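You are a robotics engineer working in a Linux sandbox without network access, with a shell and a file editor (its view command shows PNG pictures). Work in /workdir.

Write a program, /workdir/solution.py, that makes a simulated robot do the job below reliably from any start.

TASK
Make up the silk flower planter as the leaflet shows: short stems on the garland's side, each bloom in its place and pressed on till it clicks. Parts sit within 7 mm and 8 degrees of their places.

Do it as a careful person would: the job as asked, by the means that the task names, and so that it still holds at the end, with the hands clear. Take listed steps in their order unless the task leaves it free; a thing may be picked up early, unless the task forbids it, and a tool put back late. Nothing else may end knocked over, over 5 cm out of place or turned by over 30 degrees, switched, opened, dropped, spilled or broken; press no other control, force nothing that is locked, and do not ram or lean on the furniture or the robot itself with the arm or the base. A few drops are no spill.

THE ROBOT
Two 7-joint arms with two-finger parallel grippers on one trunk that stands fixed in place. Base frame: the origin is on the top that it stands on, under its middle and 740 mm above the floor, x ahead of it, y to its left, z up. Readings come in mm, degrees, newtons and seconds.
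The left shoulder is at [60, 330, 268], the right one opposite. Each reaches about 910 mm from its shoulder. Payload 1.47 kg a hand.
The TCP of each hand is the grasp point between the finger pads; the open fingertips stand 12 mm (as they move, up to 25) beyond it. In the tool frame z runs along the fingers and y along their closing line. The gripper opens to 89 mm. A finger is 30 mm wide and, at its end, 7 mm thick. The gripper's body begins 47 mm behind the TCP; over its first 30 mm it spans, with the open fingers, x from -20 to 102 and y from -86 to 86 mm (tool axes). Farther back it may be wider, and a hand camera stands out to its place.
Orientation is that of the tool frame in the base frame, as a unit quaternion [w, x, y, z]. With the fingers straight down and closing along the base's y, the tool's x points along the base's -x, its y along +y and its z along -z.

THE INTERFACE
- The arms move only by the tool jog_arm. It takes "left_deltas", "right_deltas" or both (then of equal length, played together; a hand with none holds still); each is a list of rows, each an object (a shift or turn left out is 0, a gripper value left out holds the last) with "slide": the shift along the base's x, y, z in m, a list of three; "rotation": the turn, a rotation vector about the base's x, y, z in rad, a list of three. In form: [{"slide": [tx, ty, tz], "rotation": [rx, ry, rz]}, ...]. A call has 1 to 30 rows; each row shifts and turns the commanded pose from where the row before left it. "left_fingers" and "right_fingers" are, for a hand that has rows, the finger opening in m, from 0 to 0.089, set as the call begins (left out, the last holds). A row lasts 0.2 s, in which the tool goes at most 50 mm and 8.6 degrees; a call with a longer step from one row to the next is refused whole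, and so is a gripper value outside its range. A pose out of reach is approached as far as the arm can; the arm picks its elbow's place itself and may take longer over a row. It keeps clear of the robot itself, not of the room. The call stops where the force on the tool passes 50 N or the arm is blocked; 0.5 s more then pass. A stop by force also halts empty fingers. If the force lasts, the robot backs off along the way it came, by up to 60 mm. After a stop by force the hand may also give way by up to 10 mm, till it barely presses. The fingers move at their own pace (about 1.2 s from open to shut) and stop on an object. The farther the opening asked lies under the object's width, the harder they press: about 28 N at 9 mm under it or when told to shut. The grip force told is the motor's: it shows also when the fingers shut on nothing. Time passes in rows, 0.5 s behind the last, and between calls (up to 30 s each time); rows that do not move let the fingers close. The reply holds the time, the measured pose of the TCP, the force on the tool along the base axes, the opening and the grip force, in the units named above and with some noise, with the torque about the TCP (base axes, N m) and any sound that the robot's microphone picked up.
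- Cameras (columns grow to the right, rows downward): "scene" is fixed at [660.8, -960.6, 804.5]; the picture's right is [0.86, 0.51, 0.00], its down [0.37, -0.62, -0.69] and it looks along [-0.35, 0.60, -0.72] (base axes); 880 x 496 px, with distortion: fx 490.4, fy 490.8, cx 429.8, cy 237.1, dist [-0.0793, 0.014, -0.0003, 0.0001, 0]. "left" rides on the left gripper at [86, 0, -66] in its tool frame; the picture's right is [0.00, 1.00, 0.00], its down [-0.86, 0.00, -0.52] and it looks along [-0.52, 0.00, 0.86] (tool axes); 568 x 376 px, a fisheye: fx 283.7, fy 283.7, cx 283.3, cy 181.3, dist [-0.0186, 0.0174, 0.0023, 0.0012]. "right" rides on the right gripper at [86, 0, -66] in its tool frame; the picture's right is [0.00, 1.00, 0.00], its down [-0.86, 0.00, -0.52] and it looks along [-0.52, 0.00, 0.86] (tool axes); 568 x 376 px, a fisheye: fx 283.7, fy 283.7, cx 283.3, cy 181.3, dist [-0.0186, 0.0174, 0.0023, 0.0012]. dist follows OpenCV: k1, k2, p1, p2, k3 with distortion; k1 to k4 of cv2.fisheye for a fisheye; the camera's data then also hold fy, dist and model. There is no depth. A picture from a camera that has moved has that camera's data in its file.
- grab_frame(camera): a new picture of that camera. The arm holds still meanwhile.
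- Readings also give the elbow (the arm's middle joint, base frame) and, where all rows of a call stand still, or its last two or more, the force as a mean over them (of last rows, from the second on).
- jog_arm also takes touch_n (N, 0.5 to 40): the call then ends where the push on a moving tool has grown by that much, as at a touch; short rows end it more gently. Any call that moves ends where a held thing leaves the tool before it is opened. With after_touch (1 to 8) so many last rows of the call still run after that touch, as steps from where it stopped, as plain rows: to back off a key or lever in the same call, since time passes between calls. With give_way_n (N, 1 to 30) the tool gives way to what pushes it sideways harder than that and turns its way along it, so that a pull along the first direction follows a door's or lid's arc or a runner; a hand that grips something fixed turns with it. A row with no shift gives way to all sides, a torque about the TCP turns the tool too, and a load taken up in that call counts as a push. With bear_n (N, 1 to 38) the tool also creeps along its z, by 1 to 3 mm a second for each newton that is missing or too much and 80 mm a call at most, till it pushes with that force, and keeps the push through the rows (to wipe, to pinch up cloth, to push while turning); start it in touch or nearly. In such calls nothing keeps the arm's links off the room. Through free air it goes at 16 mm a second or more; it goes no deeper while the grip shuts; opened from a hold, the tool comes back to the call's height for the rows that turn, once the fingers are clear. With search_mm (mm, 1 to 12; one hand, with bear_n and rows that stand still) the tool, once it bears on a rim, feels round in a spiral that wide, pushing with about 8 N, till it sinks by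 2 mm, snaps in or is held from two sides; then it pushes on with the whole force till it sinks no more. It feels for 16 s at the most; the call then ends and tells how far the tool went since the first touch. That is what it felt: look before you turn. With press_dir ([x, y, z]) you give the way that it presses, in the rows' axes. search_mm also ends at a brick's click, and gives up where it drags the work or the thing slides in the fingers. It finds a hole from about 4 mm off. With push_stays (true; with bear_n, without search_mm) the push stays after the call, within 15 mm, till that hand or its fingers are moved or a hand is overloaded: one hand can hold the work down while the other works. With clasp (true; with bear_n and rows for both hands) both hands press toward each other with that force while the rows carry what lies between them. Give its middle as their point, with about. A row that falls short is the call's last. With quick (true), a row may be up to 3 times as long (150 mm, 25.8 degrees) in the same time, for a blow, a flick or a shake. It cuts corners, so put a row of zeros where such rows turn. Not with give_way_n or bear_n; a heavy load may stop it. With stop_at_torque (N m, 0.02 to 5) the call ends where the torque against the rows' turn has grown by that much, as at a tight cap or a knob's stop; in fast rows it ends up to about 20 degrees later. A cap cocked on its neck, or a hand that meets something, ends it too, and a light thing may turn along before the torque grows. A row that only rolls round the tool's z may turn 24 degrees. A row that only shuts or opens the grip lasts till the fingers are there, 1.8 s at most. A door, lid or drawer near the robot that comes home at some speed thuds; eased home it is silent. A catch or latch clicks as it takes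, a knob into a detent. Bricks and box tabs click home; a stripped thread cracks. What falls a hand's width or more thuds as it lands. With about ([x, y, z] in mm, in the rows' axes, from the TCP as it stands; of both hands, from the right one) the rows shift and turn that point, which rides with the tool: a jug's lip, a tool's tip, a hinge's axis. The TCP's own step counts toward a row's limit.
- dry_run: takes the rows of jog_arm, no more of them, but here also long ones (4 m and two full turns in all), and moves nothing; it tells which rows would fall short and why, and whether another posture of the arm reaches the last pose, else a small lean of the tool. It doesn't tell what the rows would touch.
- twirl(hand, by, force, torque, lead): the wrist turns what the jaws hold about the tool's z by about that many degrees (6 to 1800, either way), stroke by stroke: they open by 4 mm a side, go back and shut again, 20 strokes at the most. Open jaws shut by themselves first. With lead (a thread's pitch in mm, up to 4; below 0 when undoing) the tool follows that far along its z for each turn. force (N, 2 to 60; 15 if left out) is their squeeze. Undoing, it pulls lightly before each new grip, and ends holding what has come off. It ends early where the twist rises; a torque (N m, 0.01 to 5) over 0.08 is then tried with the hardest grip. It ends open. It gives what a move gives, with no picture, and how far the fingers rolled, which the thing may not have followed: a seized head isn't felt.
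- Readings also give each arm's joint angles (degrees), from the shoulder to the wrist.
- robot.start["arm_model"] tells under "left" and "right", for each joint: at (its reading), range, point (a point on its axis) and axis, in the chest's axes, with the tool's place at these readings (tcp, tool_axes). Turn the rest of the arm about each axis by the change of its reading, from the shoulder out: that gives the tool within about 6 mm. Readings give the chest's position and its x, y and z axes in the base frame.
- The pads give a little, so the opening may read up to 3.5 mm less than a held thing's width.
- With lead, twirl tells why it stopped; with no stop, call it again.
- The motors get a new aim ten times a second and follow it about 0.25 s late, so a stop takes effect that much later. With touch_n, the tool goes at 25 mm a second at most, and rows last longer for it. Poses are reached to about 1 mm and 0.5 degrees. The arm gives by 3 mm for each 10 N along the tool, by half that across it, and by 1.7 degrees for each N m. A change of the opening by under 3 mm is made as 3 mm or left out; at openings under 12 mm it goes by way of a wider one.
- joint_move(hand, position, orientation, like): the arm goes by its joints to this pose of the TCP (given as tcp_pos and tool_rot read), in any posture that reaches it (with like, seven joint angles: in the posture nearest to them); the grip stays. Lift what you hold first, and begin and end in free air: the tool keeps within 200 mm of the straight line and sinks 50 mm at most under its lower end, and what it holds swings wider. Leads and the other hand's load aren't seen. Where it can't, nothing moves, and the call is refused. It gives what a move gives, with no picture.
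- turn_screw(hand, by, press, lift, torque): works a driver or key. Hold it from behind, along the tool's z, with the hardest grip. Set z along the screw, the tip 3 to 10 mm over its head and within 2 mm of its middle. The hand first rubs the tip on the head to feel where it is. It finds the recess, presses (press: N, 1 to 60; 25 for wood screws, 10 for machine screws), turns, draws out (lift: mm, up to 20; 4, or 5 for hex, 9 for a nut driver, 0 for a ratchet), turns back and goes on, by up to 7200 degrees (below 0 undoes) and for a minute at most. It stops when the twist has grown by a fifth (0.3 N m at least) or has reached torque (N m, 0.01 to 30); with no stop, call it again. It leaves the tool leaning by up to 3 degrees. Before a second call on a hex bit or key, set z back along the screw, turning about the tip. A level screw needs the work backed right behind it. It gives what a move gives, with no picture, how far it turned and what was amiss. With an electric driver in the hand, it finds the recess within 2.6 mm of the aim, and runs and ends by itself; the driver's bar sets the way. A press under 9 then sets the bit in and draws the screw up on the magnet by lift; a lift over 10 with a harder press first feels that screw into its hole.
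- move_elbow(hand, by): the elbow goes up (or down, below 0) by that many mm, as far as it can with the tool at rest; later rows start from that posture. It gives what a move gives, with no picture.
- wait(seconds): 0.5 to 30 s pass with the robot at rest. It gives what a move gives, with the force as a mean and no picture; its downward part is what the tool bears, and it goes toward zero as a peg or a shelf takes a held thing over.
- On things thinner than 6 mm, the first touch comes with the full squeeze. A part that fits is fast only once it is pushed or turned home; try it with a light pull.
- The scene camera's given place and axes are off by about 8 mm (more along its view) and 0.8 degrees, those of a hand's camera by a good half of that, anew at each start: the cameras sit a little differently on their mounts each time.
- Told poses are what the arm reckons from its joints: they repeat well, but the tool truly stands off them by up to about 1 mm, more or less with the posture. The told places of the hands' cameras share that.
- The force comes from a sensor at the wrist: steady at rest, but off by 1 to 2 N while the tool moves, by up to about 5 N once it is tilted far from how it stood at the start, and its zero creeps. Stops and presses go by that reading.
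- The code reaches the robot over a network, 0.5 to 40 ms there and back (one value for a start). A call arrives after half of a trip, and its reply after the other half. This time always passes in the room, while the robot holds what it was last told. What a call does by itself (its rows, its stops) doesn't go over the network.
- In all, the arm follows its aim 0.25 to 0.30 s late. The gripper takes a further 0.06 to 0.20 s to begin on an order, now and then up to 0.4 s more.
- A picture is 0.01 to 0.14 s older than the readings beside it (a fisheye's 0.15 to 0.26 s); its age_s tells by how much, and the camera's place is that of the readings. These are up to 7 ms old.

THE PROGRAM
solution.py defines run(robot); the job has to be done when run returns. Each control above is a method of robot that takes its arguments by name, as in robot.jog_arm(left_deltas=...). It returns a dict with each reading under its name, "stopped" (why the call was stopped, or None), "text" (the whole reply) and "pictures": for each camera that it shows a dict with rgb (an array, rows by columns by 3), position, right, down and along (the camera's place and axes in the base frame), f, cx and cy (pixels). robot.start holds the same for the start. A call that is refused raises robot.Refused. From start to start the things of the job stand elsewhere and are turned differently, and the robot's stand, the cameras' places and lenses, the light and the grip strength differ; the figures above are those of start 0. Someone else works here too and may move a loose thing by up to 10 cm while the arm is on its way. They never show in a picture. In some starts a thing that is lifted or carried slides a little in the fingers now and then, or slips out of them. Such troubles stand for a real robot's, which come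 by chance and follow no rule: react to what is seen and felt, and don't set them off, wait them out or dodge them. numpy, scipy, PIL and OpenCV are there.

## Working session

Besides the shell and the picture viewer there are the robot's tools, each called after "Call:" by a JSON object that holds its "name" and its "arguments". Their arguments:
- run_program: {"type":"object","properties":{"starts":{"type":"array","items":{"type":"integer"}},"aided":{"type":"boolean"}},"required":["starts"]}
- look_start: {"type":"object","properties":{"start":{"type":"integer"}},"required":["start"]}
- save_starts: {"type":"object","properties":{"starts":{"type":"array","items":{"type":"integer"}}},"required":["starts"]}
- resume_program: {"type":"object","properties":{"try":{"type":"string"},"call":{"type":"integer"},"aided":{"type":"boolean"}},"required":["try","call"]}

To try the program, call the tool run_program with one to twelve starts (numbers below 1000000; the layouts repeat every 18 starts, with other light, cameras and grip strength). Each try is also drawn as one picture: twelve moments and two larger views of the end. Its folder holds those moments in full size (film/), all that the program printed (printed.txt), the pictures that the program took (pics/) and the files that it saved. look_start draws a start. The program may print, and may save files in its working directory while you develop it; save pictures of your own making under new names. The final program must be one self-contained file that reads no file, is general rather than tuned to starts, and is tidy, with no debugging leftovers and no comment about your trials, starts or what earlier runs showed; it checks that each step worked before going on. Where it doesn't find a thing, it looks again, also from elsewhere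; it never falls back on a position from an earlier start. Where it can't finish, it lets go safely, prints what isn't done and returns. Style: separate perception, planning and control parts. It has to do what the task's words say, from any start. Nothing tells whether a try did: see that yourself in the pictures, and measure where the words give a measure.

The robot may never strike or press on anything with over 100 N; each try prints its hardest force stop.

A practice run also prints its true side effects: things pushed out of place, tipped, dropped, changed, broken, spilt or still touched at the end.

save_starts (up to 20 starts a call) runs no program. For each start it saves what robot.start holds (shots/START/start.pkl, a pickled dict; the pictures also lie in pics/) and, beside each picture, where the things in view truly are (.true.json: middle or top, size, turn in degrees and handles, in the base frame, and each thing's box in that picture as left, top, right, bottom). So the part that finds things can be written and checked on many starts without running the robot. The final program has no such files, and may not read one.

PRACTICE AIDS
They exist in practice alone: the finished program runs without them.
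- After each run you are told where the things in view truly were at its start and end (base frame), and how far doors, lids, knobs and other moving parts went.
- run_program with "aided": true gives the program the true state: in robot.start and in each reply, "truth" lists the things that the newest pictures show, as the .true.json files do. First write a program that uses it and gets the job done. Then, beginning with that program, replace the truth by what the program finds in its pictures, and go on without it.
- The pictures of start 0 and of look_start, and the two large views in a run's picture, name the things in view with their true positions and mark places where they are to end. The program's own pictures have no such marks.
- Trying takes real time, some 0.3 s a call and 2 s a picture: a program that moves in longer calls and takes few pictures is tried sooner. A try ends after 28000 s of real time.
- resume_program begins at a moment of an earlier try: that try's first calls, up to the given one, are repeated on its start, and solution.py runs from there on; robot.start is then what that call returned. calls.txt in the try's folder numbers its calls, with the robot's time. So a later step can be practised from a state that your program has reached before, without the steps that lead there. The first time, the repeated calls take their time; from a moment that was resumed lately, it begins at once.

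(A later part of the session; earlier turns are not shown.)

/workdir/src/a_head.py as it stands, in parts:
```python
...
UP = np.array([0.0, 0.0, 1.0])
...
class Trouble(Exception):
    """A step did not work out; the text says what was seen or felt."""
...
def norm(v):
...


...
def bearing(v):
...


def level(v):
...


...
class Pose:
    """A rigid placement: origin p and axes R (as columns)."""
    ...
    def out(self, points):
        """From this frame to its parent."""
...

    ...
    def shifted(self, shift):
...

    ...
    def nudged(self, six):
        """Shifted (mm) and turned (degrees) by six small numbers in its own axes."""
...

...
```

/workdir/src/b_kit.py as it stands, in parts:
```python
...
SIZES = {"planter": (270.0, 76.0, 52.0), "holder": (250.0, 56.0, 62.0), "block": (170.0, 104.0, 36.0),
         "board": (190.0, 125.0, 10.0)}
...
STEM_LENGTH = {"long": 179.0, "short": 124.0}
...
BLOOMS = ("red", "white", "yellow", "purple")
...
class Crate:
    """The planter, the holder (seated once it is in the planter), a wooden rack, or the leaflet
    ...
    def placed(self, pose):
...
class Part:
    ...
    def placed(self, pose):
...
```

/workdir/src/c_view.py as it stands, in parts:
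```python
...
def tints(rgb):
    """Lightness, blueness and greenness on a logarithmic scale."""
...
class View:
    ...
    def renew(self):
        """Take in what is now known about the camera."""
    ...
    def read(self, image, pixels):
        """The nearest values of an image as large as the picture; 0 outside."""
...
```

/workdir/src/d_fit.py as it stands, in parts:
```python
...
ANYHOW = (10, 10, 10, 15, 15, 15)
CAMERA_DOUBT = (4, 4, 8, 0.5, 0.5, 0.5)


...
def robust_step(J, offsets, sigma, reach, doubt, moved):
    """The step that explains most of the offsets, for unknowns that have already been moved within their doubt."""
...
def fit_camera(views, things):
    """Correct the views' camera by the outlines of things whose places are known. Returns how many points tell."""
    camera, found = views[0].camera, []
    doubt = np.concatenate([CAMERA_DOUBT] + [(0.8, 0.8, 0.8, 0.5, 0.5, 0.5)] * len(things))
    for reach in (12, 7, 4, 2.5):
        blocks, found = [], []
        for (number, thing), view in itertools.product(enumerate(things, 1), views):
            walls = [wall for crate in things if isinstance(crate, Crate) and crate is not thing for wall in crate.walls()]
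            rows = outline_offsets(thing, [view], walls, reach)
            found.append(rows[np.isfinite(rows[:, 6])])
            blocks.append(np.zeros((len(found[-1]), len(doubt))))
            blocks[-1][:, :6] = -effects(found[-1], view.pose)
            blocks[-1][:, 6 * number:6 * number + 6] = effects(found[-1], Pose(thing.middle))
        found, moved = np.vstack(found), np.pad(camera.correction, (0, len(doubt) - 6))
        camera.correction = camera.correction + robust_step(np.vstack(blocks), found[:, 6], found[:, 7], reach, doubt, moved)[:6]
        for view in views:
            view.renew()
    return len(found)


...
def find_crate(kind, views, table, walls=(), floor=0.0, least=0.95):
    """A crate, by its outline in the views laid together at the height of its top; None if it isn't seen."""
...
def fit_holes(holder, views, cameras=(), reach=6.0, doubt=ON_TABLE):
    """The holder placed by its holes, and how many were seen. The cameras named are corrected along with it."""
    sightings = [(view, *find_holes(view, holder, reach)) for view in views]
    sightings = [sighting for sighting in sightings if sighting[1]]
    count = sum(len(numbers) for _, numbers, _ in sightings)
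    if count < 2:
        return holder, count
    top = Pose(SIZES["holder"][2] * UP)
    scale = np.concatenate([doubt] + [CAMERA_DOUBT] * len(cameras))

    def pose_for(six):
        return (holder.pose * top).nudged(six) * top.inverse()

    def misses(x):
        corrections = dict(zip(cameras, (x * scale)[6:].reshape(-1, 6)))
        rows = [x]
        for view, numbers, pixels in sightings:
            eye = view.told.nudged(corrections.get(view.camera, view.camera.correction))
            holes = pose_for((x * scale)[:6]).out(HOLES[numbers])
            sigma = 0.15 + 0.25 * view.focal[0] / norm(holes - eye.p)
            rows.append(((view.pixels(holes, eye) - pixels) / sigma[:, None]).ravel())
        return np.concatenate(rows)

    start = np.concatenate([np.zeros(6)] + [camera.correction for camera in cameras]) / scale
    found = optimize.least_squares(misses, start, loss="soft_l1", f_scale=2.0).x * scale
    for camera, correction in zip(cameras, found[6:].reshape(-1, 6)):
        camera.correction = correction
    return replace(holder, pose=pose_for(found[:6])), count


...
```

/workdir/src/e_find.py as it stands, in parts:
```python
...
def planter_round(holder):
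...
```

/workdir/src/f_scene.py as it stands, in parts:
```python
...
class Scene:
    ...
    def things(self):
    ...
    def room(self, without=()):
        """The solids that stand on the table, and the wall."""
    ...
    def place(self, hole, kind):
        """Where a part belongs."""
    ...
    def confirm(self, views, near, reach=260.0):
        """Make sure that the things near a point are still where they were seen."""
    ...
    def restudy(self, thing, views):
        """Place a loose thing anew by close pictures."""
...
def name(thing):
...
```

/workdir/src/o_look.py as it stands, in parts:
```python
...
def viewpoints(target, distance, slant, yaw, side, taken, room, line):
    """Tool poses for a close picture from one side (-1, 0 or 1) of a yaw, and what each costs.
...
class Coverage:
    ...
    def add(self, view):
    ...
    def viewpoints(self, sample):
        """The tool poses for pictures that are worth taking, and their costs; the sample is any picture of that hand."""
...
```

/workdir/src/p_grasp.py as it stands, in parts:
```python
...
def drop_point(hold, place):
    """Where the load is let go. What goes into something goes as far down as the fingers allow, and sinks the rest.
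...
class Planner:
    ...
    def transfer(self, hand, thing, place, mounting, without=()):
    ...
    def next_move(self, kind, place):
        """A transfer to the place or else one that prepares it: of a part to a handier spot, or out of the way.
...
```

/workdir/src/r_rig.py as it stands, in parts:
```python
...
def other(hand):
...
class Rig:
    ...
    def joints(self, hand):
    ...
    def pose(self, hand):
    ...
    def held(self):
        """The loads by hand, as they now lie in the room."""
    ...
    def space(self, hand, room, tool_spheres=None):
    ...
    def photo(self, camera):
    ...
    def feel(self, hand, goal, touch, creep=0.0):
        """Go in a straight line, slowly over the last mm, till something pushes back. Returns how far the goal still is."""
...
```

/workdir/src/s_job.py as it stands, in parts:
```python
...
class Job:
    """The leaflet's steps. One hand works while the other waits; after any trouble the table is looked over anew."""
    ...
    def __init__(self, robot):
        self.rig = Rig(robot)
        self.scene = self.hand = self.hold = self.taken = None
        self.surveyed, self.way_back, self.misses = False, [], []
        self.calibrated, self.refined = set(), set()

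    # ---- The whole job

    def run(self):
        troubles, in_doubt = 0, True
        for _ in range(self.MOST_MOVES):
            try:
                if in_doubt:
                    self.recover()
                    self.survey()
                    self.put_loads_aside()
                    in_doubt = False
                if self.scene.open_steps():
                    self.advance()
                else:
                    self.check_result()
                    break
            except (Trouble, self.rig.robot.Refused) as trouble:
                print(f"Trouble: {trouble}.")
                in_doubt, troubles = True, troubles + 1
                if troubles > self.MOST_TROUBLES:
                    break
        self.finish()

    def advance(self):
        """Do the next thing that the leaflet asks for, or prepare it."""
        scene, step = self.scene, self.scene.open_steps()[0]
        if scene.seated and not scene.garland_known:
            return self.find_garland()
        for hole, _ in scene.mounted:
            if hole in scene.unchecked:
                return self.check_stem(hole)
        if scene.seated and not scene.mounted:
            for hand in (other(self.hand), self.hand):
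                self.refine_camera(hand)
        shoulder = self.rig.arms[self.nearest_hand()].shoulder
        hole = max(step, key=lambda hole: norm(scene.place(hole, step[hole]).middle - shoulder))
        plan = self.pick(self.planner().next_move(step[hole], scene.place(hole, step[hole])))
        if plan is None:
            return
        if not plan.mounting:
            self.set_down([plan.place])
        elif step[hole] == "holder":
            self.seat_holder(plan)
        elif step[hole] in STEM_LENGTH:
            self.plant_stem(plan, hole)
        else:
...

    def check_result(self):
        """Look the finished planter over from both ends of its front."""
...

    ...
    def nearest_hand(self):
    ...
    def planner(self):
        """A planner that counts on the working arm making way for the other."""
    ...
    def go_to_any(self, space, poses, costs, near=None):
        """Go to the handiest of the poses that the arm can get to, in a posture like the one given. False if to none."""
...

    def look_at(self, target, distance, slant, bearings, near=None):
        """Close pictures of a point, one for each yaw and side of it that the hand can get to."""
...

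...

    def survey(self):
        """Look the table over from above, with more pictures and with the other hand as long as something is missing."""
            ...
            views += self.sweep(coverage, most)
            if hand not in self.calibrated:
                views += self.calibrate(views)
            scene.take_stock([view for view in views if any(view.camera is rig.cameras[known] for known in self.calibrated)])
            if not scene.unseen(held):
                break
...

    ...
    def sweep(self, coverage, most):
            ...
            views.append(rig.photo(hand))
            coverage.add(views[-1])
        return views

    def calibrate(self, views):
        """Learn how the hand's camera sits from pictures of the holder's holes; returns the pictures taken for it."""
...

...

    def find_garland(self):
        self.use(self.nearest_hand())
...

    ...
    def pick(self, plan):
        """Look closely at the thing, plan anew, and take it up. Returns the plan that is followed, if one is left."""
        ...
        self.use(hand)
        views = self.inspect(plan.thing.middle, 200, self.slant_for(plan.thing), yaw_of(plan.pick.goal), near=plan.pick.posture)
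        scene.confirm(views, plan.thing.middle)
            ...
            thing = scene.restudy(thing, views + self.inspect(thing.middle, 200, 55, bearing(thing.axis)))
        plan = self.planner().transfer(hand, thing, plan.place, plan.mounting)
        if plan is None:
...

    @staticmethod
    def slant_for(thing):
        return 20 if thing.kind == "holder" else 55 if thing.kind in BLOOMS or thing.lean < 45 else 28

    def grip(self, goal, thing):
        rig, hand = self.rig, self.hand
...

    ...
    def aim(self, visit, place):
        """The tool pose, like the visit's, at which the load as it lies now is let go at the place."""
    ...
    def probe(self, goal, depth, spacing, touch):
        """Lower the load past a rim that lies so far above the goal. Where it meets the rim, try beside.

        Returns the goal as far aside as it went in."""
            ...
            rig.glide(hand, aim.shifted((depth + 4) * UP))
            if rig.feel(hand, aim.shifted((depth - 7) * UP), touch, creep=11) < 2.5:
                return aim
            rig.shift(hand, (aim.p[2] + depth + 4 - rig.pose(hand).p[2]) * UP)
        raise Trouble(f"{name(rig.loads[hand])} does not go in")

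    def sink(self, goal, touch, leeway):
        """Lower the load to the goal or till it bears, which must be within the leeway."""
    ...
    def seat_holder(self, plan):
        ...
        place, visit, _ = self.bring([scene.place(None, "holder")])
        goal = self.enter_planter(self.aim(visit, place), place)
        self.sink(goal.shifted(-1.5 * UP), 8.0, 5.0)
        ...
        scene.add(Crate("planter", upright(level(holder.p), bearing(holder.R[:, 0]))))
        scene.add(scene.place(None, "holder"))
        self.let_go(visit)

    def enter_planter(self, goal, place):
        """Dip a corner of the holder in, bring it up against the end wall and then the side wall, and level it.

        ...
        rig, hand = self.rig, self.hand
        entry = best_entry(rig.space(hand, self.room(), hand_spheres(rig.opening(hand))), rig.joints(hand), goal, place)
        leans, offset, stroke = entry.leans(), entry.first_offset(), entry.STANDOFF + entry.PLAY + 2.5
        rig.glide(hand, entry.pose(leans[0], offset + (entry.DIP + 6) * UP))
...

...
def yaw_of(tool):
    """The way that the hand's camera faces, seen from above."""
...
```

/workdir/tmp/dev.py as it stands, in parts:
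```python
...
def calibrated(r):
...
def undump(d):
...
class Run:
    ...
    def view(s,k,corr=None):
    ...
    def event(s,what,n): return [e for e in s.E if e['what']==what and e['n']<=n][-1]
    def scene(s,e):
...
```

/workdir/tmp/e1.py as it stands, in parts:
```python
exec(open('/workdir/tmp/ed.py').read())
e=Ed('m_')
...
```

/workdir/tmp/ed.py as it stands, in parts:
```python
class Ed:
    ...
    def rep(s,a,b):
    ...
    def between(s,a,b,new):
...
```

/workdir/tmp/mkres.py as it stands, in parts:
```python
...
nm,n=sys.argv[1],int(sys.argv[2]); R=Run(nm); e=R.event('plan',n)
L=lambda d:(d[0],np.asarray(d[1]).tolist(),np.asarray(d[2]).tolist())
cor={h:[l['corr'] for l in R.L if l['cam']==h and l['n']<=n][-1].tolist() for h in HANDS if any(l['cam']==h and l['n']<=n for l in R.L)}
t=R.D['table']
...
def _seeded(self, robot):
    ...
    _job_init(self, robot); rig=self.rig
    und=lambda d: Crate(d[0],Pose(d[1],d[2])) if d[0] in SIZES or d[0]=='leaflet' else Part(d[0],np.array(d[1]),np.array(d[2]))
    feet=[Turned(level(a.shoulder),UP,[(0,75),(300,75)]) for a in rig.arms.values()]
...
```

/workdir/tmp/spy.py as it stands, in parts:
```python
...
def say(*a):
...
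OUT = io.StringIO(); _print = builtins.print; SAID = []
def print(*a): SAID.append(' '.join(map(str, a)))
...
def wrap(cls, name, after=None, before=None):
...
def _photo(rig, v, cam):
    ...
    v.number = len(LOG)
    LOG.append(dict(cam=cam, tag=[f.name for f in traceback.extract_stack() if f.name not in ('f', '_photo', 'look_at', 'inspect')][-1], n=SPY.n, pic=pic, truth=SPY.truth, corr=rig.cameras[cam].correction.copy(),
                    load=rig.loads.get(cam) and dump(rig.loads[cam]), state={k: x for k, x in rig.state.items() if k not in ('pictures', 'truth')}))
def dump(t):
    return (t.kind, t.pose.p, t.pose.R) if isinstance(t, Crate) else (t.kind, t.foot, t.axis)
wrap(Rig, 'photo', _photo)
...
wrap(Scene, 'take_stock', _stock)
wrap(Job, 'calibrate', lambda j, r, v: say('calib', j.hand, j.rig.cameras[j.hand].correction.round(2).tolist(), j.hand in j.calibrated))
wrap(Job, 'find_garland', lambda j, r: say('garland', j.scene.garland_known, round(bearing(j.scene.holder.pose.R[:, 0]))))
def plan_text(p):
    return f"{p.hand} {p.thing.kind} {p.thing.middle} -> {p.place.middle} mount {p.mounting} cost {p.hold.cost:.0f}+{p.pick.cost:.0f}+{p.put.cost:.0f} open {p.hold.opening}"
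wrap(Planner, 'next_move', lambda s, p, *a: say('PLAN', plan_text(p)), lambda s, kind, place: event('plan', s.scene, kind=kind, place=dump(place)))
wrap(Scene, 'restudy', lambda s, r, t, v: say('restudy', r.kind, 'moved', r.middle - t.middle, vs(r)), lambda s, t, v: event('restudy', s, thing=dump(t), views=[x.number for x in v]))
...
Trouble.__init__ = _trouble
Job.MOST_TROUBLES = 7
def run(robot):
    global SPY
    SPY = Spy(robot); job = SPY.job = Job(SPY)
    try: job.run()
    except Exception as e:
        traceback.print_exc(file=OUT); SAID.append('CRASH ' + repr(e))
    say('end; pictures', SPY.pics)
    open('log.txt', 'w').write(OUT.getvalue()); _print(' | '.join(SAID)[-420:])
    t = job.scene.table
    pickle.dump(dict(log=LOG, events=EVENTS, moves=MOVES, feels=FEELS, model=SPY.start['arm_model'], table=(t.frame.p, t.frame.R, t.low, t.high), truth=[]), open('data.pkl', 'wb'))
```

```bash
cd /workdir && cat > tmp/t1.py <<'EOF'
exec(open('/workdir/tmp/dev.py').read())
for s in range(36,48):
    R=Run('025_start%d'%s)
    e=[e for e in R.E if e['what']=='stock'][0]
    print(s, Counter((l['cam'],l['tag']) for l in R.L if l['tag'] in ('sweep','calibrate','pick')))
EOF
python3 tmp/t1.py; sed -n 1,60p src/c_view.py; cat src/e_find.py | sed -n 150,228p
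```

```text
36 Counter({('right', 'sweep'): 80, ('left', 'pick'): 23, ('right', 'pick'): 9, ('right', 'calibrate'): 6, ('left', 'calibrate'): 1})
37 Counter({('right', 'pick'): 36, ('right', 'sweep'): 10, ('right', 'calibrate'): 6, ('left', 'calibrate'): 3, ('left', 'pick'): 3})
38 Counter({('right', 'pick'): 47, ('right', 'sweep'): 20, ('right', 'calibrate'): 6, ('left', 'calibrate'): 3, ('left', 'pick'): 3})
39 Counter({('left', 'pick'): 42, ('left', 'sweep'): 10, ('left', 'calibrate'): 6, ('right', 'calibrate'): 3})
40 Counter({('left', 'sweep'): 122, ('right', 'sweep'): 42, ('right', 'calibrate'): 24, ('left', 'calibrate'): 6, ('left', 'pick'): 3})
41 Counter({('left', 'pick'): 38, ('left', 'sweep'): 10, ('left', 'calibrate'): 6, ('right', 'calibrate'): 3, ('right', 'pick'): 3})
42 Counter({('right', 'sweep'): 60, ('right', 'pick'): 44, ('left', 'pick'): 22, ('right', 'calibrate'): 6, ('left', 'calibrate'): 3})
43 Counter({('left', 'sweep'): 80, ('left', 'pick'): 24, ('left', 'calibrate'): 6, ('right', 'calibrate'): 3, ('right', 'pick'): 3})
44 Counter({('right', 'pick'): 47, ('right', 'sweep'): 40, ('left', 'pick'): 7, ('right', 'calibrate'): 6, ('left', 'calibrate'): 3})
45 Counter({('right', 'pick'): 41, ('right', 'sweep'): 20, ('right', 'calibrate'): 6, ('left', 'calibrate'): 3, ('left', 'pick'): 3})
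46 Counter({('left', 'pick'): 44, ('left', 'sweep'): 30, ('right', 'pick'): 9, ('left', 'calibrate'): 6, ('right', 'calibrate'): 3})
47 Counter({('right', 'sweep'): 57, ('right', 'pick'): 45, ('left', 'sweep'): 16, ('left', 'pick'): 7, ('right', 'calibrate'): 6, ('left', 'calibrate'): 3})
# ======================================================================================
# Perception
# ======================================================================================

class Camera:
    """What is learnt about a camera: its place on the tool, how it sits off that, and how the table looks to it."""

    def __init__(self):
        self.mount = None
        self.correction = np.zeros(6)
        self.table_tints = []


def tints(rgb):
    """Lightness, blueness and greenness on a logarithmic scale."""
    r, g, b = np.moveaxis(np.log(rgb + 6), -1, 0)
    return np.stack([g, b - r, g - (r + b) / 2], -1)


def table_tint(tint):
    """The tint of the table: the commonest one among the bluest pixels."""
    lit = tint[tint[:, 0] > np.percentile(tint[:, 0], 90) - 1.0]
    usual = np.median(lit[lit[:, 1] > np.percentile(lit[:, 1], 92) - 0.1], 0)
    for _ in range(3):
        usual = np.median(lit[np.abs(lit[:, 1] - usual[1]) < 0.09], 0)
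    return usual


def colour_classes(tint, near_robot):
    """The class of each pixel, from its tint less the table's."""
    light, blue, green = np.moveaxis(tint, -1, 0)
    rules = [((green > 0.15) & (green > -0.85 * blue), GREEN), ((green > 0.15) & (green > -0.42 * blue), OLIVE),
             ((green < -0.18) & (blue < green), RED), (green < -0.18, PURPLE),
             ((blue < -0.75) & (green > 0.33 + 0.17 * np.maximum(blue, -1.3)), YELLOW),
             (light < np.where(near_robot, -1.1, -1.8), 0),
             (blue < -0.57 + 0.35 * np.clip(light, -0.3, 0.35), WOOD), (blue < -0.15, WHITE)]
    return np.select(*zip(*rules), TABLE).astype(np.uint8)


def with_stems(classes, ground_classes, contrast):
    """Stems blur into their ground: thin lines count as green if they are olive, or darker and greener than it."""
    broad = cv2.morphologyEx((classes == OLIVE).astype(np.uint8), cv2.MORPH_OPEN, np.ones((7, 7)))
    olive = (classes == OLIVE) & (cv2.dilate(broad, np.ones((3, 3))) == 0)
    dark = (contrast[..., 0] < -0.25) & (contrast[..., 2] > 0.06) & (ground_classes & BACKGROUND > 0)
    return np.where(olive | dark & (classes & (BACKGROUND | YELLOW) > 0), GREEN, classes).astype(np.uint8)


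class View:
    """One picture with its camera and the spheres that stand for the robot and its load, which are blanked out.

    A hand's picture also has the pose of its tool and the spheres of its gripper."""

    def __init__(self, picture, camera, robot_spheres, tool=None, gripper=None):
        self.rgb = np.asarray(picture["rgb"], np.float32)
        self.size = np.array(self.rgb.shape[1::-1])
        self.focal = np.array([picture["f"], picture.get("fy", picture["f"])])
        self.centre = np.array([picture["cx"], picture["cy"]])
        self.lens = np.array([*picture.get("dist", ()), 0, 0, 0, 0, 0], float)
        self.fisheye = picture.get("model") == "fisheye"
        axes = np.column_stack([picture["right"], picture["down"], picture["along"]])
        return socket_evidence(middle, axes, views, walls) / len(views) + 0.25 * likely

    middle = fit(bloom, views, walls, SHIFT_ONLY)[0].middle
    slanted = np.array([turn(heading(yaw), lean) @ UP for lean in range(12, 170, 12) for yaw in range(0, 360, 12)])
    starts = (UP, SHIFT_ONLY), (-UP, SHIFT_ONLY), (slanted[np.argmax(merit(middle, slanted))], (5, 5, 5, 8, 8, 8))
    fits = [fit(Part(bloom.kind, middle - BLOOM_WAIST * axis, axis), views, walls, doubt, reaches=(5, 3, 2)) for axis, doubt in starts]
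    scores = [share + 0.4 * merit(seen.middle, seen.axis[None])[0] for seen, share in fits]
    return fits[np.argmax(scores if 9 < fits[2][0].lean < 165 else scores[:2])]


def study_holder(holder, views, walls=()):
    """The holder on whichever side it lies, which its outline and its holes tell; and the share of that outline."""
    options = []
    for roll in (0, 90, 180, 270):
        seen, share = fit(holder.rolled(roll), views, walls, reaches=(6, 4, 2))
        sights = [view.pose.p - seen.middle for view in views]
        facing = sum(norm(sight) < 500 and angle_between(sight, seen.pose.R[:, 2]) < 56 for sight in sights)
        placed, count = fit_holes(seen, views, doubt=(2, 2, 2, 1, 1, 1))
        options.append((share + 0.3 * (count - 1.5 * facing) / (4 * facing + 2) + 0.03 * (roll == 0), placed, share))
    return max(options, key=lambda option: option[0])[1:]


def tumbled_holder(views, table):
    """The holder however it lies, sought along the space that shows its colour; None if it isn't seen."""
    points = kept = Hull(views, table, [], []).points(OLIVE)
    for radius in (150, 80, 55, 45):
        if len(kept) < 4000:
            return None
        middle = np.median(kept, 0)
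        line = np.linalg.svd(kept - middle, full_matrices=False)[2][0]
        kept = points[(norm(np.cross(points - middle, line)) < radius) & (norm(points - middle) < 170)]
    rough = Crate("holder", Pose(kept.mean(0), axes_from(UP - line * line[2], line)) * Pose(-SIZES["holder"][2] / 2 * UP))
    fits = [fit(rough.rolled(roll), views, reaches=(18, 11, 6, 3)) for roll in range(0, 180, 20)]
    holder, share = study_holder(max(fits, key=lambda found: found[1])[0], views)
    return holder if share > 0.25 else None


def find_holder(views, table, floor):
    """The holder, which is expected to stand on a floor of this height. Its holes tell whether it does."""
    holder, count = find_crate("holder", views, table, floor=floor, least=0.6), 0
    if holder:
        holder, count = fit_holes(holder, views, reach=14, doubt=(10, 10, 10, 2, 2, 5))
    if count < 8 or holder.lean > 3 or abs(holder.pose.p[2] - floor) > 4:
        holder = tumbled_holder(views, table) or holder
    if holder is None:
        return None
    for height in (0.0, PLANTER_FLOOR):
        standing = Crate("holder", upright(level(holder.pose.p) + height * UP, bearing(holder.pose.R[:, 0])), height > 0)
        if abs(holder.pose.p[2] - height) < 4 and holder.lean < 3:
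            if not standing.seated or presence(planter_round(standing), views, [standing.box]) > 0:
                return fit_holes(standing, views)[0]
    return replace(holder, seated=False)


def planter_round(holder):
    return Crate("planter", upright(level(holder.pose.p), bearing(holder.pose.R[:, 0])))


# How a part may have slid along itself (mm) or turned between the pads (degrees); the first is none.
SLIPS = [(0, 0)] + [(0, twist) for twist in (-8, 8, -16, 16, -24, 24)] + [(slide, 0) for slide in (-6, 6, -12, 12)]


def study_load(load, view):
    """The load as the hand's own picture shows it, in the tool frame; None if it isn't there."""
    believed = load.placed(view.tool)
    if load.kind == "holder":
        seen, count = fit_holes(believed, [view.bare()], reach=15, doubt=(8, 0.5, 3, 0.2, 4, 0.2))
        if seen.pose.gap(believed.pose)[1] < 2.2:
            seen, count = fit_holes(believed, [view.bare()], reach=15, doubt=(8, 0.5, 3, 0.2, 0.2, 0.2))
        return seen.placed(view.tool.inverse()) if count >= 2 else None
    along = (np.array([0, 0, fingertip(7) - 8]) - load.foot) @ load.axis
    pivot, bare = view.tool * Pose(load.at(along), axes_from(load.axis, (0, 1, 0))), [view.bare()]
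    doubt = (0.5, 1.0, 3.0, 3.0, 1.5, 1e-3) if load.is_stem else (1.0, 1.5, 1.5, 3.0, 5.0, 1e-3)
    starts = [pivot.nudged([0, 0, slide, twist, 0, 0]) for slide, twist in SLIPS]
    fits = [fit(believed.placed(start * pivot.inverse()), bare, (), doubt, start, reaches=(10, 6, 3, 2)) for start in starts]
    seen, share = max(fits, key=lambda found: found[1])
    if share < max(fits[0][1] + 0.14, 0.66):
        seen, share = fits[0]
    return seen.placed(view.tool.inverse()) if share > 0.13 else None
```

```bash
cd /workdir && cat > tmp/t1.py <<'EOF'
exec(open('/workdir/tmp/dev.py').read())
for s in (37,38,41,42,43,44,45,46,47):
    R=Run('025_start%d'%s)
    near=R.L[1]['cam']; far=other(near)
    ks=[k for k,l in enumerate(R.L) if l['cam']==far and l['tag']=='pick'][:3]
    e=R.event('plan',R.L[ks[0]]['n']); sc=R.scene(e); true=R.L[ks[0]]['corr'].copy()
    for label,use in (('2 close',ks[:2]),('3 close',ks),('calib',[k for k,l in enumerate(R.L) if l['cam']==far and l['tag']=='calibrate'][-3:])):
        if label=='calib': sc=R.scene(R.event('plan',R.L[use[-1]]['n']+3))
        V=[R.view(k,np.zeros(6)) for k in use]
        t0=time.time()
        n=fit_camera(V,[t for t in sc.things() if t.kind!='leaflet'])
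        d=V[0].camera.correction-true
        # effect at 200 mm in front
        P=np.array([[0,0,200.],[60,0,200],[0,60,200]]); eff=norm(Pose().nudged(V[0].camera.correction).out(P)-Pose().nudged(true).out(P)).max()
        eff0=norm(P-Pose().nudged(true).out(P)).max()
        print(s,label,n,'true',true,'err',d,'eff %.1f of %.1f'%(eff,eff0),'%.1fs'%(time.time()-t0))
EOF
python3 tmp/t1.py
```

```text
37 2 close 847 true [4.36 0.68 2.53 0.1  0.25 0.04] err [ 0.34 -1.35  0.67 -0.24 -0.14  0.37] eff 0.9 of 5.8 0.3s
37 3 close 1123 true [4.36 0.68 2.53 0.1  0.25 0.04] err [ 1.46 -0.73  0.41 -0.1  -0.31  0.21] eff 0.8 of 5.8 0.4s
37 calib 2106 true [4.36 0.68 2.53 0.1  0.25 0.04] err [ 0.54 -0.21  0.33 -0.08 -0.19  0.33] eff 0.7 of 5.8 0.4s
38 2 close 602 true [-3.99 -0.31 -2.03 -0.26  0.18  0.17] err [-1.34  0.64 -0.7   0.4   0.59 -0.06] eff 1.7 of 4.3 0.3s
38 3 close 943 true [-3.99 -0.31 -2.03 -0.26  0.18  0.17] err [-1.02  1.5  -0.72  0.62  0.59 -0.15] eff 1.9 of 4.3 0.4s
38 calib 1751 true [-3.99 -0.31 -2.03 -0.26  0.18  0.17] err [-0.78  2.51 -0.35  0.52  0.3  -0.33] eff 1.0 of 4.3 0.4s
41 2 close 171 true [ 0.16 -2.08  3.36  0.08 -0.16 -0.09] err [ 0.28  0.32  0.45  0.11  0.13 -0.02] eff 0.9 of 4.3 0.2s
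41 3 close 257 true [ 0.16 -2.08  3.36  0.08 -0.16 -0.09] err [-0.25 -0.02  0.3   0.11  0.23 -0.02] eff 0.8 of 4.3 0.3s
41 calib 2029 true [ 0.16 -2.08  3.36  0.08 -0.16 -0.09] err [-0.18  0.15 -0.12  0.03  0.05 -0.16] eff 0.2 of 4.3 0.4s
42 2 close 587 true [-0.73 -2.66 -7.01 -0.13 -0.08 -0.  ] err [ 0.55  0.63 -0.12  0.14  0.    0.03] eff 0.6 of 7.5 0.2s
42 3 close 841 true [-0.73 -2.66 -7.01 -0.13 -0.08 -0.  ] err [ 0.21  0.39 -0.21  0.1  -0.01  0.1 ] eff 0.3 of 7.5 0.4s
42 calib 2185 true [-0.73 -2.66 -7.01 -0.13 -0.08 -0.  ] err [ 0.35 -0.49  0.35 -0.16 -0.07  0.09] eff 0.5 of 7.5 0.4s
43 2 close 826 true [ 0.7  -2.64  0.55 -0.22 -0.09 -0.1 ] err [ 0.76 -0.6   0.04 -0.23 -0.04 -0.06] eff 0.8 of 2.1 0.3s
43 3 close 1165 true [ 0.7  -2.64  0.55 -0.22 -0.09 -0.1 ] err [ 0.32 -0.75  0.12 -0.23  0.01 -0.09] eff 0.5 of 2.1 0.4s
43 calib 2271 true [ 0.7  -2.64  0.55 -0.22 -0.09 -0.1 ] err [ 0.6  -0.55 -0.05 -0.2  -0.1  -0.01] eff 0.4 of 2.1 0.5s
44 2 close 341 true [-0.95 -5.15 -9.   -0.12  0.12  0.45] err [ 0.57  0.68  2.27  0.31  0.02 -0.  ] eff 2.7 of 10.3 0.2s
44 3 close 493 true [-0.95 -5.15 -9.   -0.12  0.12  0.45] err [0.46 0.86 2.43 0.34 0.03 0.06] eff 2.9 of 10.3 0.3s
44 calib 2266 true [-0.95 -5.15 -9.   -0.12  0.12  0.45] err [0.12 0.38 0.22 0.09 0.   0.01] eff 0.3 of 10.3 0.5s
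45 2 close 597 true [-1.71  2.54  2.84 -0.21  0.31  0.34] err [ 0.69 -1.08  1.59 -0.07 -0.   -0.03] eff 1.9 of 4.5 0.3s
45 3 close 892 true [-1.71  2.54  2.84 -0.21  0.31  0.34] err [-0.59 -0.87  1.72 -0.01  0.23 -0.02] eff 1.9 of 4.5 0.4s
45 calib 1520 true [-1.71  2.54  2.84 -0.21  0.31  0.34] err [ 0.1   1.14 -1.03  0.21  0.07 -0.18] eff 1.2 of 4.5 0.4s
46 2 close 535 true [ 1.26  5.22 -2.4  -0.53  0.02 -0.02] err [ 1.53  1.75  1.14  0.08 -0.73  0.15] eff 2.7 of 7.8 0.2s
46 3 close 944 true [ 1.26  5.22 -2.4  -0.53  0.02 -0.02] err [ 0.22  1.55  1.    0.15 -0.46  0.46] eff 2.5 of 7.8 0.4s
46 calib 1915 true [ 1.26  5.22 -2.4  -0.53  0.02 -0.02] err [ 1.35  0.45  0.24  0.04 -0.45  0.48] eff 1.1 of 7.8 0.4s
47 2 close 297 true [-7.07  0.81  1.55 -0.15  0.12  0.01] err [ 1.38 -0.8  -1.01 -0.09 -0.26 -0.12] eff 1.3 of 7.0 0.2s
47 3 close 419 true [-7.07  0.81  1.55 -0.15  0.12  0.01] err [ 0.99 -0.75 -0.94 -0.07 -0.2  -0.1 ] eff 1.2 of 7.0 0.3s
47 calib 2156 true [-7.07  0.81  1.55 -0.15  0.12  0.01] err [ 0.21  0.99 -0.    0.21 -0.03 -0.14] eff 0.4 of 7.0 0.4s
```

```bash
cd /workdir && cat > tmp/e2.py <<'EOF'
exec(open('/workdir/tmp/ed.py').read())
E=Ed('s_')
E.rep('''        self.calibrated, self.refined = set(), set()
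''','''        self.calibrated, self.refined = set(), set()
        self.setbacks = Trouble, robot.Refused, ValueError, LookupError
''')
E.rep('''            except (Trouble, self.rig.robot.Refused) as trouble:
                print(f"Trouble''','''            except self.setbacks as trouble:
                print(f"Trouble''')
E.rep('''        except (Trouble, self.rig.robot.Refused) as trouble:
            print(f"The hand''','''        except self.setbacks as trouble:
            print(f"The hand''')
E.rep('''        shoulder = self.rig.arms[self.nearest_hand()].shoulder
        hole = max(step, key=lambda hole: norm(scene.place(hole, step[hole]).middle - shoulder))
        plan = self.pick(self.planner().next_move(step[hole], scene.place(hole, step[hole])))
        if plan is None:
''','''        hole, plan = self.choose(step)
        plan = self.pick(plan)
        if plan is None:
''')
E.rep('''    def check_result(self):''','''    def choose(self, step):
        """The hole to work toward, the farthest first, and the transfer to make for it."""
        places = {hole: self.scene.place(hole, kind) for hole, kind in step.items()}
        shoulder = self.rig.arms[self.nearest_hand()].shoulder
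        for hole in sorted(places, key=lambda hole: -norm(places[hole].middle - shoulder)):
            plan = self.planner().next_move(step[hole], places[hole])
            if plan:
                return hole, plan
        raise Trouble(f"no way is found to bring {name(places[hole])} to its place")

    def check_result(self):''')
E.between('''    def look_at(self''','''    def survey(self''','''    def look_at(self, target, distance, slant, bearings, near=None, line=np.zeros(3)):
        """Close pictures of a point, one for each yaw and side of it that the hand can get to."""
        views = []
        for yaw, side in bearings:
            if self.go_to_any(self.space(), *viewpoints(target, distance, slant, yaw, side, views, self.scene.room(), line), near):
                views.append(self.rig.photo(self.hand))
        return views

    def inspect(self, target, distance, slant, yaw, near=None, line=np.zeros(3)):
        """Close pictures of a point from either side of a yaw."""
        views = self.look_at(target, distance, slant, [(yaw, -1), (yaw, 1)], near, line)
        if not views:
            raise Trouble("no free place is found to look from")
        return views

    def look_round(self, target, distance, yaw):
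        return self.look_at(target, distance, 20, [(yaw + turned, 0) for turned in (0, 120, 240)])

''')
E.rep('''            if hand not in self.calibrated:
                views += self.calibrate(views)
''','''            if not self.calibrated:
                views += self.calibrate(find_crate("holder", views, scene.table, least=0.5), views, 330)
            elif hand not in self.calibrated:
                self.compare(views)
''')
E.between('''    def calibrate(self''','''    def find_garland(self''','''    def calibrate(self, holder, views, distance):
        """Learn how the hand's camera sits from pictures of the holder's holes; returns the pictures taken for it."""
        if holder is None:
            return []
        camera, former = self.rig.cameras[self.hand], self.rig.cameras[self.hand].correction
        close = self.look_round(holder.pose.out((0, 0, SIZES["holder"][2])), distance, bearing(holder.pose.R[:, 1]))
        for reach in (18, 5):
            holder, count = fit_holes(holder, [view for view in views + close if view.camera is camera], [camera], reach)
        if count >= 8 and camera.plausible:
            self.calibrated.add(self.hand)
        else:
            camera.correction = former
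        return close

    def compare(self, views):
        """Learn how the hand's camera sits from its pictures of things that the other camera has placed."""
        camera = self.rig.cameras[self.hand]
        own = [view for view in views if view.camera is camera]
        if own and fit_camera(own, [thing for thing in self.scene.things() if thing.kind != "leaflet"]) > 150 and camera.plausible:
            self.calibrated.add(self.hand)
        else:
            camera.correction = np.zeros(6)

    def refine_camera(self, hand):
        """Calibrate from close by, once, if that hand can get there."""
        holder = self.scene.holder
        if hand not in self.refined and holder.lean < 3 and norm(level(holder.middle - self.rig.arms[hand].shoulder)) < 820:
            self.use(hand)
            self.scene.confirm(self.calibrate(holder, self.scene.views, 210), holder.middle)
            self.refined.add(hand)

''')
E.between('''        views = self.inspect(plan.thing.middle, 200, self.slant_for''','''        plan = self.planner().transfer(hand''','''        if hand not in self.calibrated:
            self.compare(self.look_round(plan.thing.middle, 300, yaw_of(plan.pick.goal)))
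        thing = self.study(plan.thing, plan.pick)
''')
E.between('''    @staticmethod
    def slant_for''','''    def grip(self''','''    def study(self, thing, visit):
        """The thing as it shows from the side on which it is to be taken and, if it lies askew, from others."""
        scene, is_stem = self.scene, thing.kind in STEM_LENGTH
        slant = 20 if thing.kind == "holder" else 28 if is_stem and thing.lean > 45 else 55
        views = self.inspect(thing.middle, 200, slant, yaw_of(visit.goal), visit.posture, thing.axis if is_stem else np.zeros(3))
        if thing.kind == "holder" and thing.lean > 3:
            views += self.look_at(thing.middle, 230, 45, [(bearing(thing.pose.R[:, 0]) + side, 0) for side in (90, -90)])
        scene.confirm(views, thing.middle)
        thing = scene.restudy(thing, views if len(views) > 1 else views + scene.views)
        if thing.kind in BLOOMS and 20 < thing.lean < 160:
            thing = scene.restudy(thing, views + self.inspect(thing.middle, 200, 55, bearing(thing.axis)))
        return thing

''')
E.rep('''            if rig.feel(hand, aim.shifted((depth - 7) * UP), touch, creep=11) < 2.5:
                return aim
''','''            short = rig.feel(hand, aim.shifted((depth - 7) * UP), touch, creep=11)
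            if 2.5 <= short < 5:
                short = rig.feel(hand, aim.shifted((depth - 7) * UP), 2 * touch, creep=5)
            if short < 2.5:
                return aim
''')
E.rep('''        """Lower the load past a rim that lies so far above the goal. Where it meets the rim, try beside.
''','''        """Lower the load past a rim that lies so far above the goal. Where it meets the rim, try beside; where it catches
        just below, push a little harder.
''')
E.between('''        goal = self.enter_planter(self.aim(visit, place), place)''','''        scene.add(scene.place(None, "holder"))''','''        self.sink(self.enter_planter(self.aim(visit, place), drop_point(self.hold, place)), 8.0, 12.0)
        scene.add(planter_round(self.rig.held()[self.hand]))
''')
E.rep('''    def enter_planter(self, goal, place):''','''    def enter_planter(self, goal, holder):''')
E.rep('''rig.joints(hand), goal, place)
        leans''','''rig.joints(hand), goal, holder)
        leans''')
EOF
cat tmp/ed.py; python3 tmp/e2.py; sed -n 60,125p src/c_view.py; grep -n "renew" src/*.py tmp/dev.py tmp/spy.py
```

```text
class Ed:
    def __init__(s,name):
        import glob; s.p=glob.glob('/workdir/src/'+name+'*.py')[0] if '/' not in name else '/workdir/'+name; s.s=open(s.p).read()
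    def rep(s,a,b):
        assert s.s.count(a)==1,(s.s.count(a),a); s.s=s.s.replace(a,b); s.save(); return s
    def between(s,a,b,new):
        assert s.s.count(a)==1,(s.s.count(a),a); i=s.s.index(a); j=s.s.index(b,i+1) if b else len(s.s); s.s=s.s[:i]+new+s.s[j:]; s.save(); return s
    def save(s): open(s.p,'w').write(s.s)
        axes = np.column_stack([picture["right"], picture["down"], picture["along"]])
        self.told = Pose(picture["position"], Rotation.from_matrix(axes).as_matrix())
        if tool is not None:
            camera.mount = tool.into(self.told.p) if camera.mount is None else camera.mount
            self.told = Pose(tool.out(camera.mount), self.told.R)
        self.camera, self.robot_spheres, self.tool, self.gripper = camera, robot_spheres, tool, gripper
        smooth = cv2.GaussianBlur(self.rgb, (0, 0), 0.7)
        self.tint, self.ground_tint = tints(smooth), tints(cv2.morphologyEx(smooth, cv2.MORPH_CLOSE, np.ones((9, 9))))
        self.renew()

    def renew(self):
        """Take in what is now known about the camera."""
        self.pose = self.told.nudged(self.camera.correction)
        self.hidden = self.covered(self.robot_spheres) | (self.rgb.max(-1) < 3)
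        if len(self.camera.table_tints) < 7:
            self.camera.table_tints.append(table_tint(self.tint[~self.hidden][::9]))
        usual = np.percentile(self.camera.table_tints, 60, axis=0)
        near_robot = cv2.dilate(self.hidden.astype(np.uint8), np.ones((41, 41))) > 0
        classes = [colour_classes(tint - usual.astype(np.float32), near_robot) for tint in (self.tint, self.ground_tint)]
        self.classes = with_stems(*classes, self.tint - self.ground_tint) * ~self.hidden

    def bare(self):
        """The same picture for what is at the fingers, where nothing but the gripper can be in the way."""
        view = copy.copy(self)
        view.robot_spheres = self.gripper
        view.renew()
        return view

    def _bent(self, angle):
        """The distance from the picture's middle, in focal lengths, of rays at this angle to the camera's axis."""
        k = self.lens
        if self.fisheye:
            return angle * np.polyval([k[3], k[2], k[1], k[0], 1], np.minimum(angle, 1.4) ** 2)
        slope = np.tan(np.minimum(angle, 1.3))
        return slope * np.polyval([k[4], k[1], k[0], 1], np.minimum(slope, 1.5) ** 2)

    def pixels(self, points, pose=None):
        local = (pose or self.pose).into(points)
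        aside = np.maximum(np.hypot(local[..., 0], local[..., 1]), 1e-9)
        scale = self._bent(np.arctan2(aside, local[..., 2])) / aside
        return local[..., :2] * scale[..., None] * self.focal + self.centre

    def on_level(self, pixels, height, pose=None):
        """Where the rays of these pixels meet a level plane."""
        pose = pose or self.pose
        flat = (np.asarray(pixels, float) - self.centre) / self.focal
        angles = np.linspace(0, 1.3, 400)
        angle = np.interp(norm(flat), self._bent(angles), angles)[..., None]
        rays = np.concatenate([unit(flat) * np.sin(angle), np.cos(angle)], -1) @ pose.R.T
        return pose.p + rays * ((height - pose.p[2]) / np.minimum(rays[..., 2], -1e-3))[..., None]

    def read(self, image, pixels):
        """The nearest values of an image as large as the picture; 0 outside."""
        x, y = np.rint(pixels[..., 0]).astype(int), np.rint(pixels[..., 1]).astype(int)
        inside = (x >= 0) & (y >= 0) & (x < self.size[0]) & (y < self.size[1])
        return image[y * inside, x * inside] * inside

    def colours(self, pixels):
        """Colours between the pixels, for a table of places."""
        return cv2.remap(self.rgb, pixels.astype(np.float32), None, cv2.INTER_LINEAR)

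    def covered(self, spheres):
        """The pixels that these spheres hide."""
        offsets, radii = spheres[:, :3] - self.pose.p, spheres[:, 3]
        distances = norm(offsets)
        ahead = (distances > radii + 12) & (offsets @ self.pose.R[:, 2] > 0.1 * distances)
src/c_view.py:68:        self.renew()
src/c_view.py:70:    def renew(self):
src/c_view.py:85:        view.renew()
src/d_fit.py:151:            view.renew()
tmp/dev.py:32:    for v in S: v.renew()
tmp/dev.py:36:        for v in V: v.renew()
```

```bash
cd /workdir && cat > tmp/e2.py <<'EOF'
exec(open('/workdir/tmp/ed.py').read())
E=Ed('c_')
E.between('''class Camera:''','''def tints(rgb)''','''class Camera:
    """What is learnt about a camera: its place on the tool, how it sits off that, and how the table looks to it."""
    DOUBT = np.array([4, 4, 8, 0.5, 0.5, 0.5])

    def __init__(self):
        self.mount = None
        self.correction = np.zeros(6)
        self.table_tints = []
        self.views = weakref.WeakSet()

    @property
    def plausible(self):
        return np.all(np.abs(self.correction) < 3.5 * self.DOUBT)

    def correct(self, correction):
        self.correction = correction
        for view in self.views:
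            view.renew()


''')
E.rep('''np.ones((9, 9))))
        self.renew()
''','''np.ones((9, 9))))
        camera.views.add(self)
        self.renew()
''')
E=Ed('d_')
E.rep('''CAMERA_DOUBT = (4, 4, 8, 0.5, 0.5, 0.5)
''','')
E.rep('''np.concatenate([CAMERA_DOUBT] + [(0.8''','''np.concatenate([camera.DOUBT] + [(0.8''')
E.rep('''        camera.correction = camera.correction + robust_step(np.vstack(blocks), found[:, 6], found[:, 7], reach, doubt, moved)[:6]
        for view in views:
            view.renew()
''','''        camera.correct(camera.correction + robust_step(np.vstack(blocks), found[:, 6], found[:, 7], reach, doubt, moved)[:6])
''')
E.rep('''[doubt] + [CAMERA_DOUBT] * len(cameras)''','''[doubt] + [camera.DOUBT for camera in cameras]''')
E.rep('''        camera.correction = correction
''','''        camera.correct(correction)
''')
E=Ed('s_')
E.rep('''            camera.correction = former''','''            camera.correct(former)''')
E.rep('''            camera.correction = np.zeros(6)''','''            camera.correct(np.zeros(6))''')
E.rep('''            coverage.add(views[-1])
        return views''','''            coverage.add(views[-1])
        for view in views:
            view.renew()
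        return views''')
E=Ed('a_')
print(E.s[:900])
E=Ed('tmp/spy.py')
E.rep('''(t.kind, t.pose.p, t.pose.R) if''','''(t.kind, t.pose.p, t.pose.R, t.seated) if''')
E.rep('''wrap(Job, 'calibrate', lambda j, r, v: say('calib', j.hand, j.rig.cameras[j.hand].correction.round(2).tolist(), j.hand in j.calibrated))''',
'''for _n in ('calibrate', 'compare'): wrap(Job, _n, lambda j, r, *a, _n=_n: say(_n, j.hand, j.rig.cameras[j.hand].correction.round(2).tolist(), j.hand in j.calibrated))''')
E.rep('''say('PLAN', plan_text(p))''','''say('PLAN', p and plan_text(p))''')
E.rep('''('f', '_photo', 'look_at', 'inspect')''','''('f', '_photo', 'look_at', 'inspect', 'look_round')''')
E.rep('''Job.MOST_TROUBLES = 7''','''Job.MOST_TROUBLES = 7
_recover = Job.recover
def _rec(j):
    e = sys.exc_info()[1]
    _recover(j)
import sys
_print2 = print
def print(*a):
    e = sys.exc_info()[1]
    if isinstance(e, (ValueError, LookupError)): traceback.print_exc(file=OUT); SAID.append('PYERROR')
    _print2(*a)''')
E=Ed('tmp/mkres.py')
E.rep('''L=lambda d:(d[0],np.asarray(d[1]).tolist(),np.asarray(d[2]).tolist())''','''L=lambda d:(d[0],np.asarray(d[1]).tolist(),np.asarray(d[2]).tolist(),bool(getattr(undump(d),'seated',False)))''')
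E.rep('''Crate(d[0],Pose(d[1],d[2])) if''','''Crate(d[0],Pose(d[1],d[2]),d[3]) if''')
EOF
python3 tmp/e2.py; head -12 tmp/spy.py; cat tmp/p2.py tmp/p3.py
```

```text
"""Make up the silk flower planter with a two-armed robot.

Units are mm, degrees and newtons; places are in the base frame unless said otherwise.
The file has four parts: geometry, perception, planning and control.
"""
import copy
import itertools
from collections import Counter
from dataclasses import dataclass, field, replace

import cv2
import numpy as np
from scipy import ndimage, optimize
from scipy.spatial.distance import cdist
from scipy.spatial.transform import Rotation

UP = np.array([0.0, 0.0, 1.0])
HANDS = ("left", "right")
RANDOM = np.random.default_rng(0)


class Trouble(Exception):
    """A step did not work out; the text says what was seen or felt."""


class NoWay(Trouble):
    """An arm can't get to where it should, though it has touched nothing."""


# ======================================================================================
# Geometry
# ==================


# ---------------------------------------------------------------- dev only
import time, traceback, pickle
np.set_printoptions(suppress=True, precision=1, linewidth=200)
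LOG = []; MOVES = []; FEELS = []
def say(*a):
    _print(f"[{SPY.n:3d} {SPY.t:4.0f}s c{time.process_time():3.0f}]", *a, file=OUT)
import io, builtins
OUT = io.StringIO(); _print = builtins.print; SAID = []
def print(*a): SAID.append(' '.join(map(str, a)))
def tpart(t):
exec(open('/workdir/tmp/dev.py').read()); exec(open('/workdir/tmp/lay.py').read().split("if __name")[0])
SG=int(os.environ.get('SG',1))
def things(T):
    out={}; parts=[]; cols=['red','yellow','white','red','purple','yellow']
    for t in T:
        c=np.array(t['centre'],float); n=t['name']
        if 'leaflet' in n: out['leaflet']=Crate('leaflet',upright(level(c),t['yaw'])*Pose((0,-96,0)))
        elif n.endswith(' stem'):
            p=tpart(t)
            if t['tilt']>45:
                amb=t['tilt'] in ((86,69,91,93) if p.kind=='long' else (83,69,91)); y=t['yaw']+amb*(145 if t['tilt']==69 else SG*88); tl=np.radians(t['tilt']-0.5)
                p.axis=heading(y)*np.sin(tl)+UP*np.cos(tl); p.foot=c+UP*(1.5 if amb else 4)-p.axis*p.length/2
            parts.append(p)
        elif n=='silk bloom': p=tpart(t); p.kind=cols.pop(); parts.append(p)
        else: k=n.split()[-1]; out[k]=Crate(k,upright(level(c),t['yaw']))
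    return out,parts
def setup(k):
    global shown
    st=pickle.load(open(f'/workdir/shots/{k}/start.pkl','rb')); fk=Fake(st['arm_model'],st); fk.state=st; fk.pic=st['pictures']['scene']; fk.Refused=KeyError
    job=Job(fk); rig=job.rig; feet=[Turned(level(a.shoulder),UP,[(0,75),(300,75)]) for a in rig.arms.values()]
    sc=job.scene=Scene(find_table(rig.photo('scene')),CAMERA_POLE+feet); sc.crates,sc.loose=things(truth(k)); job.surveyed=True
    shown=lambda views,points,*a,**k: np.full((1,*points.shape[:-1]),TABLE,np.uint8)
    return job,rig,sc
if __name__=='__main__':
  for k in map(int,sys.argv[1:] or range(18)):
    job,rig,sc=setup(k); out=[]; t0=time.time()
    for _ in range(22):
        if not sc.open_steps(): break
        step=sc.open_steps()[0]; shoulder=rig.arms[job.nearest_hand()].shoulder
        hole=max(step,key=lambda h:norm(sc.place(h,step[h]).middle-shoulder)); place=sc.place(hole,step[hole])
        try: p=job.planner().next_move(step[hole],place)
        except Trouble as e: out.append(f'FAIL {step[hole]} '+str([x.middle.round() for x in sc.loose if x.kind==step[hole]])); sc.mount(hole,place); sc.remove([x for x in sc.loose if x.kind==step[hole]][0]); continue
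        far='' if p.hand==job.nearest_hand() else '*'
        out.append(f"{'' if p.mounting else 'STAGE-'}{p.thing.kind[0]}{far}{p.cost:.0f}"+(f"({p.hold.cost:.0f},{p.pick.cost:.0f},{p.put.cost:.0f})" if p.cost>110 else ''))
        sc.remove(p.thing)
        if p.mounting and hole is not None: sc.mount(hole,place)
        else: sc.add(p.place)
    print(k,' '.join(out),f'{time.time()-t0:.0f}s',flush=True)
exec(open("/workdir/tmp/p2.py").read().split("\nif __name")[0])
rng=np.random.default_rng(1)
for k in map(int,sys.argv[1:]):
    job,rig,sc=setup(k); sc.remove(sc.holder); sc.add(sc.place(None,'holder'))
    for h in range(6): sc.mount(h,sc.place(h,stem_for(h)))
    sc.loose=[p for p in sc.loose if not p.is_stem]; out=[]; t0=time.time()
    for kind,hole in (('white',3),('purple',2)):
      b=[p for p in sc.loose if p.kind==kind][0]; sc.remove(b)
      for trial in range(2):
        for _ in range(500):
            at=level(b.middle)+rng.uniform(50,120)*heading(rng.uniform(0,360))
            if clearance(sc.room()+sc.fixtures,at[None]+13*UP,22.0)[0]>3 and sc.table.holds(at,30): break
        u=Part(kind,at+40*UP,-UP); sc.add(u); seq=[]
        for _ in range(4):
            try: p=job.planner().next_move(kind,sc.place(hole,kind))
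            except Trouble as e: seq.append(f'FAIL{at[:2].round()}'); break
            sl=np.degrees(np.arctan2(-p.hold.load.axis[0],-p.hold.load.axis[2]))
            seq.append(f"{'M' if p.mounting else 'S'}{p.thing.kind[0]}{sl:.0f}:{p.pick.cost:.0f}+{p.put.cost:.0f}")
            if p.mounting: break
            sc.remove(p.thing); sc.add(p.place)
        sc.loose=[p for p in sc.loose if p.kind!=kind]; out.append(' '.join(seq))
    print(k,' | '.join(out),f'{time.time()-t0:.0f}s',flush=True)
```

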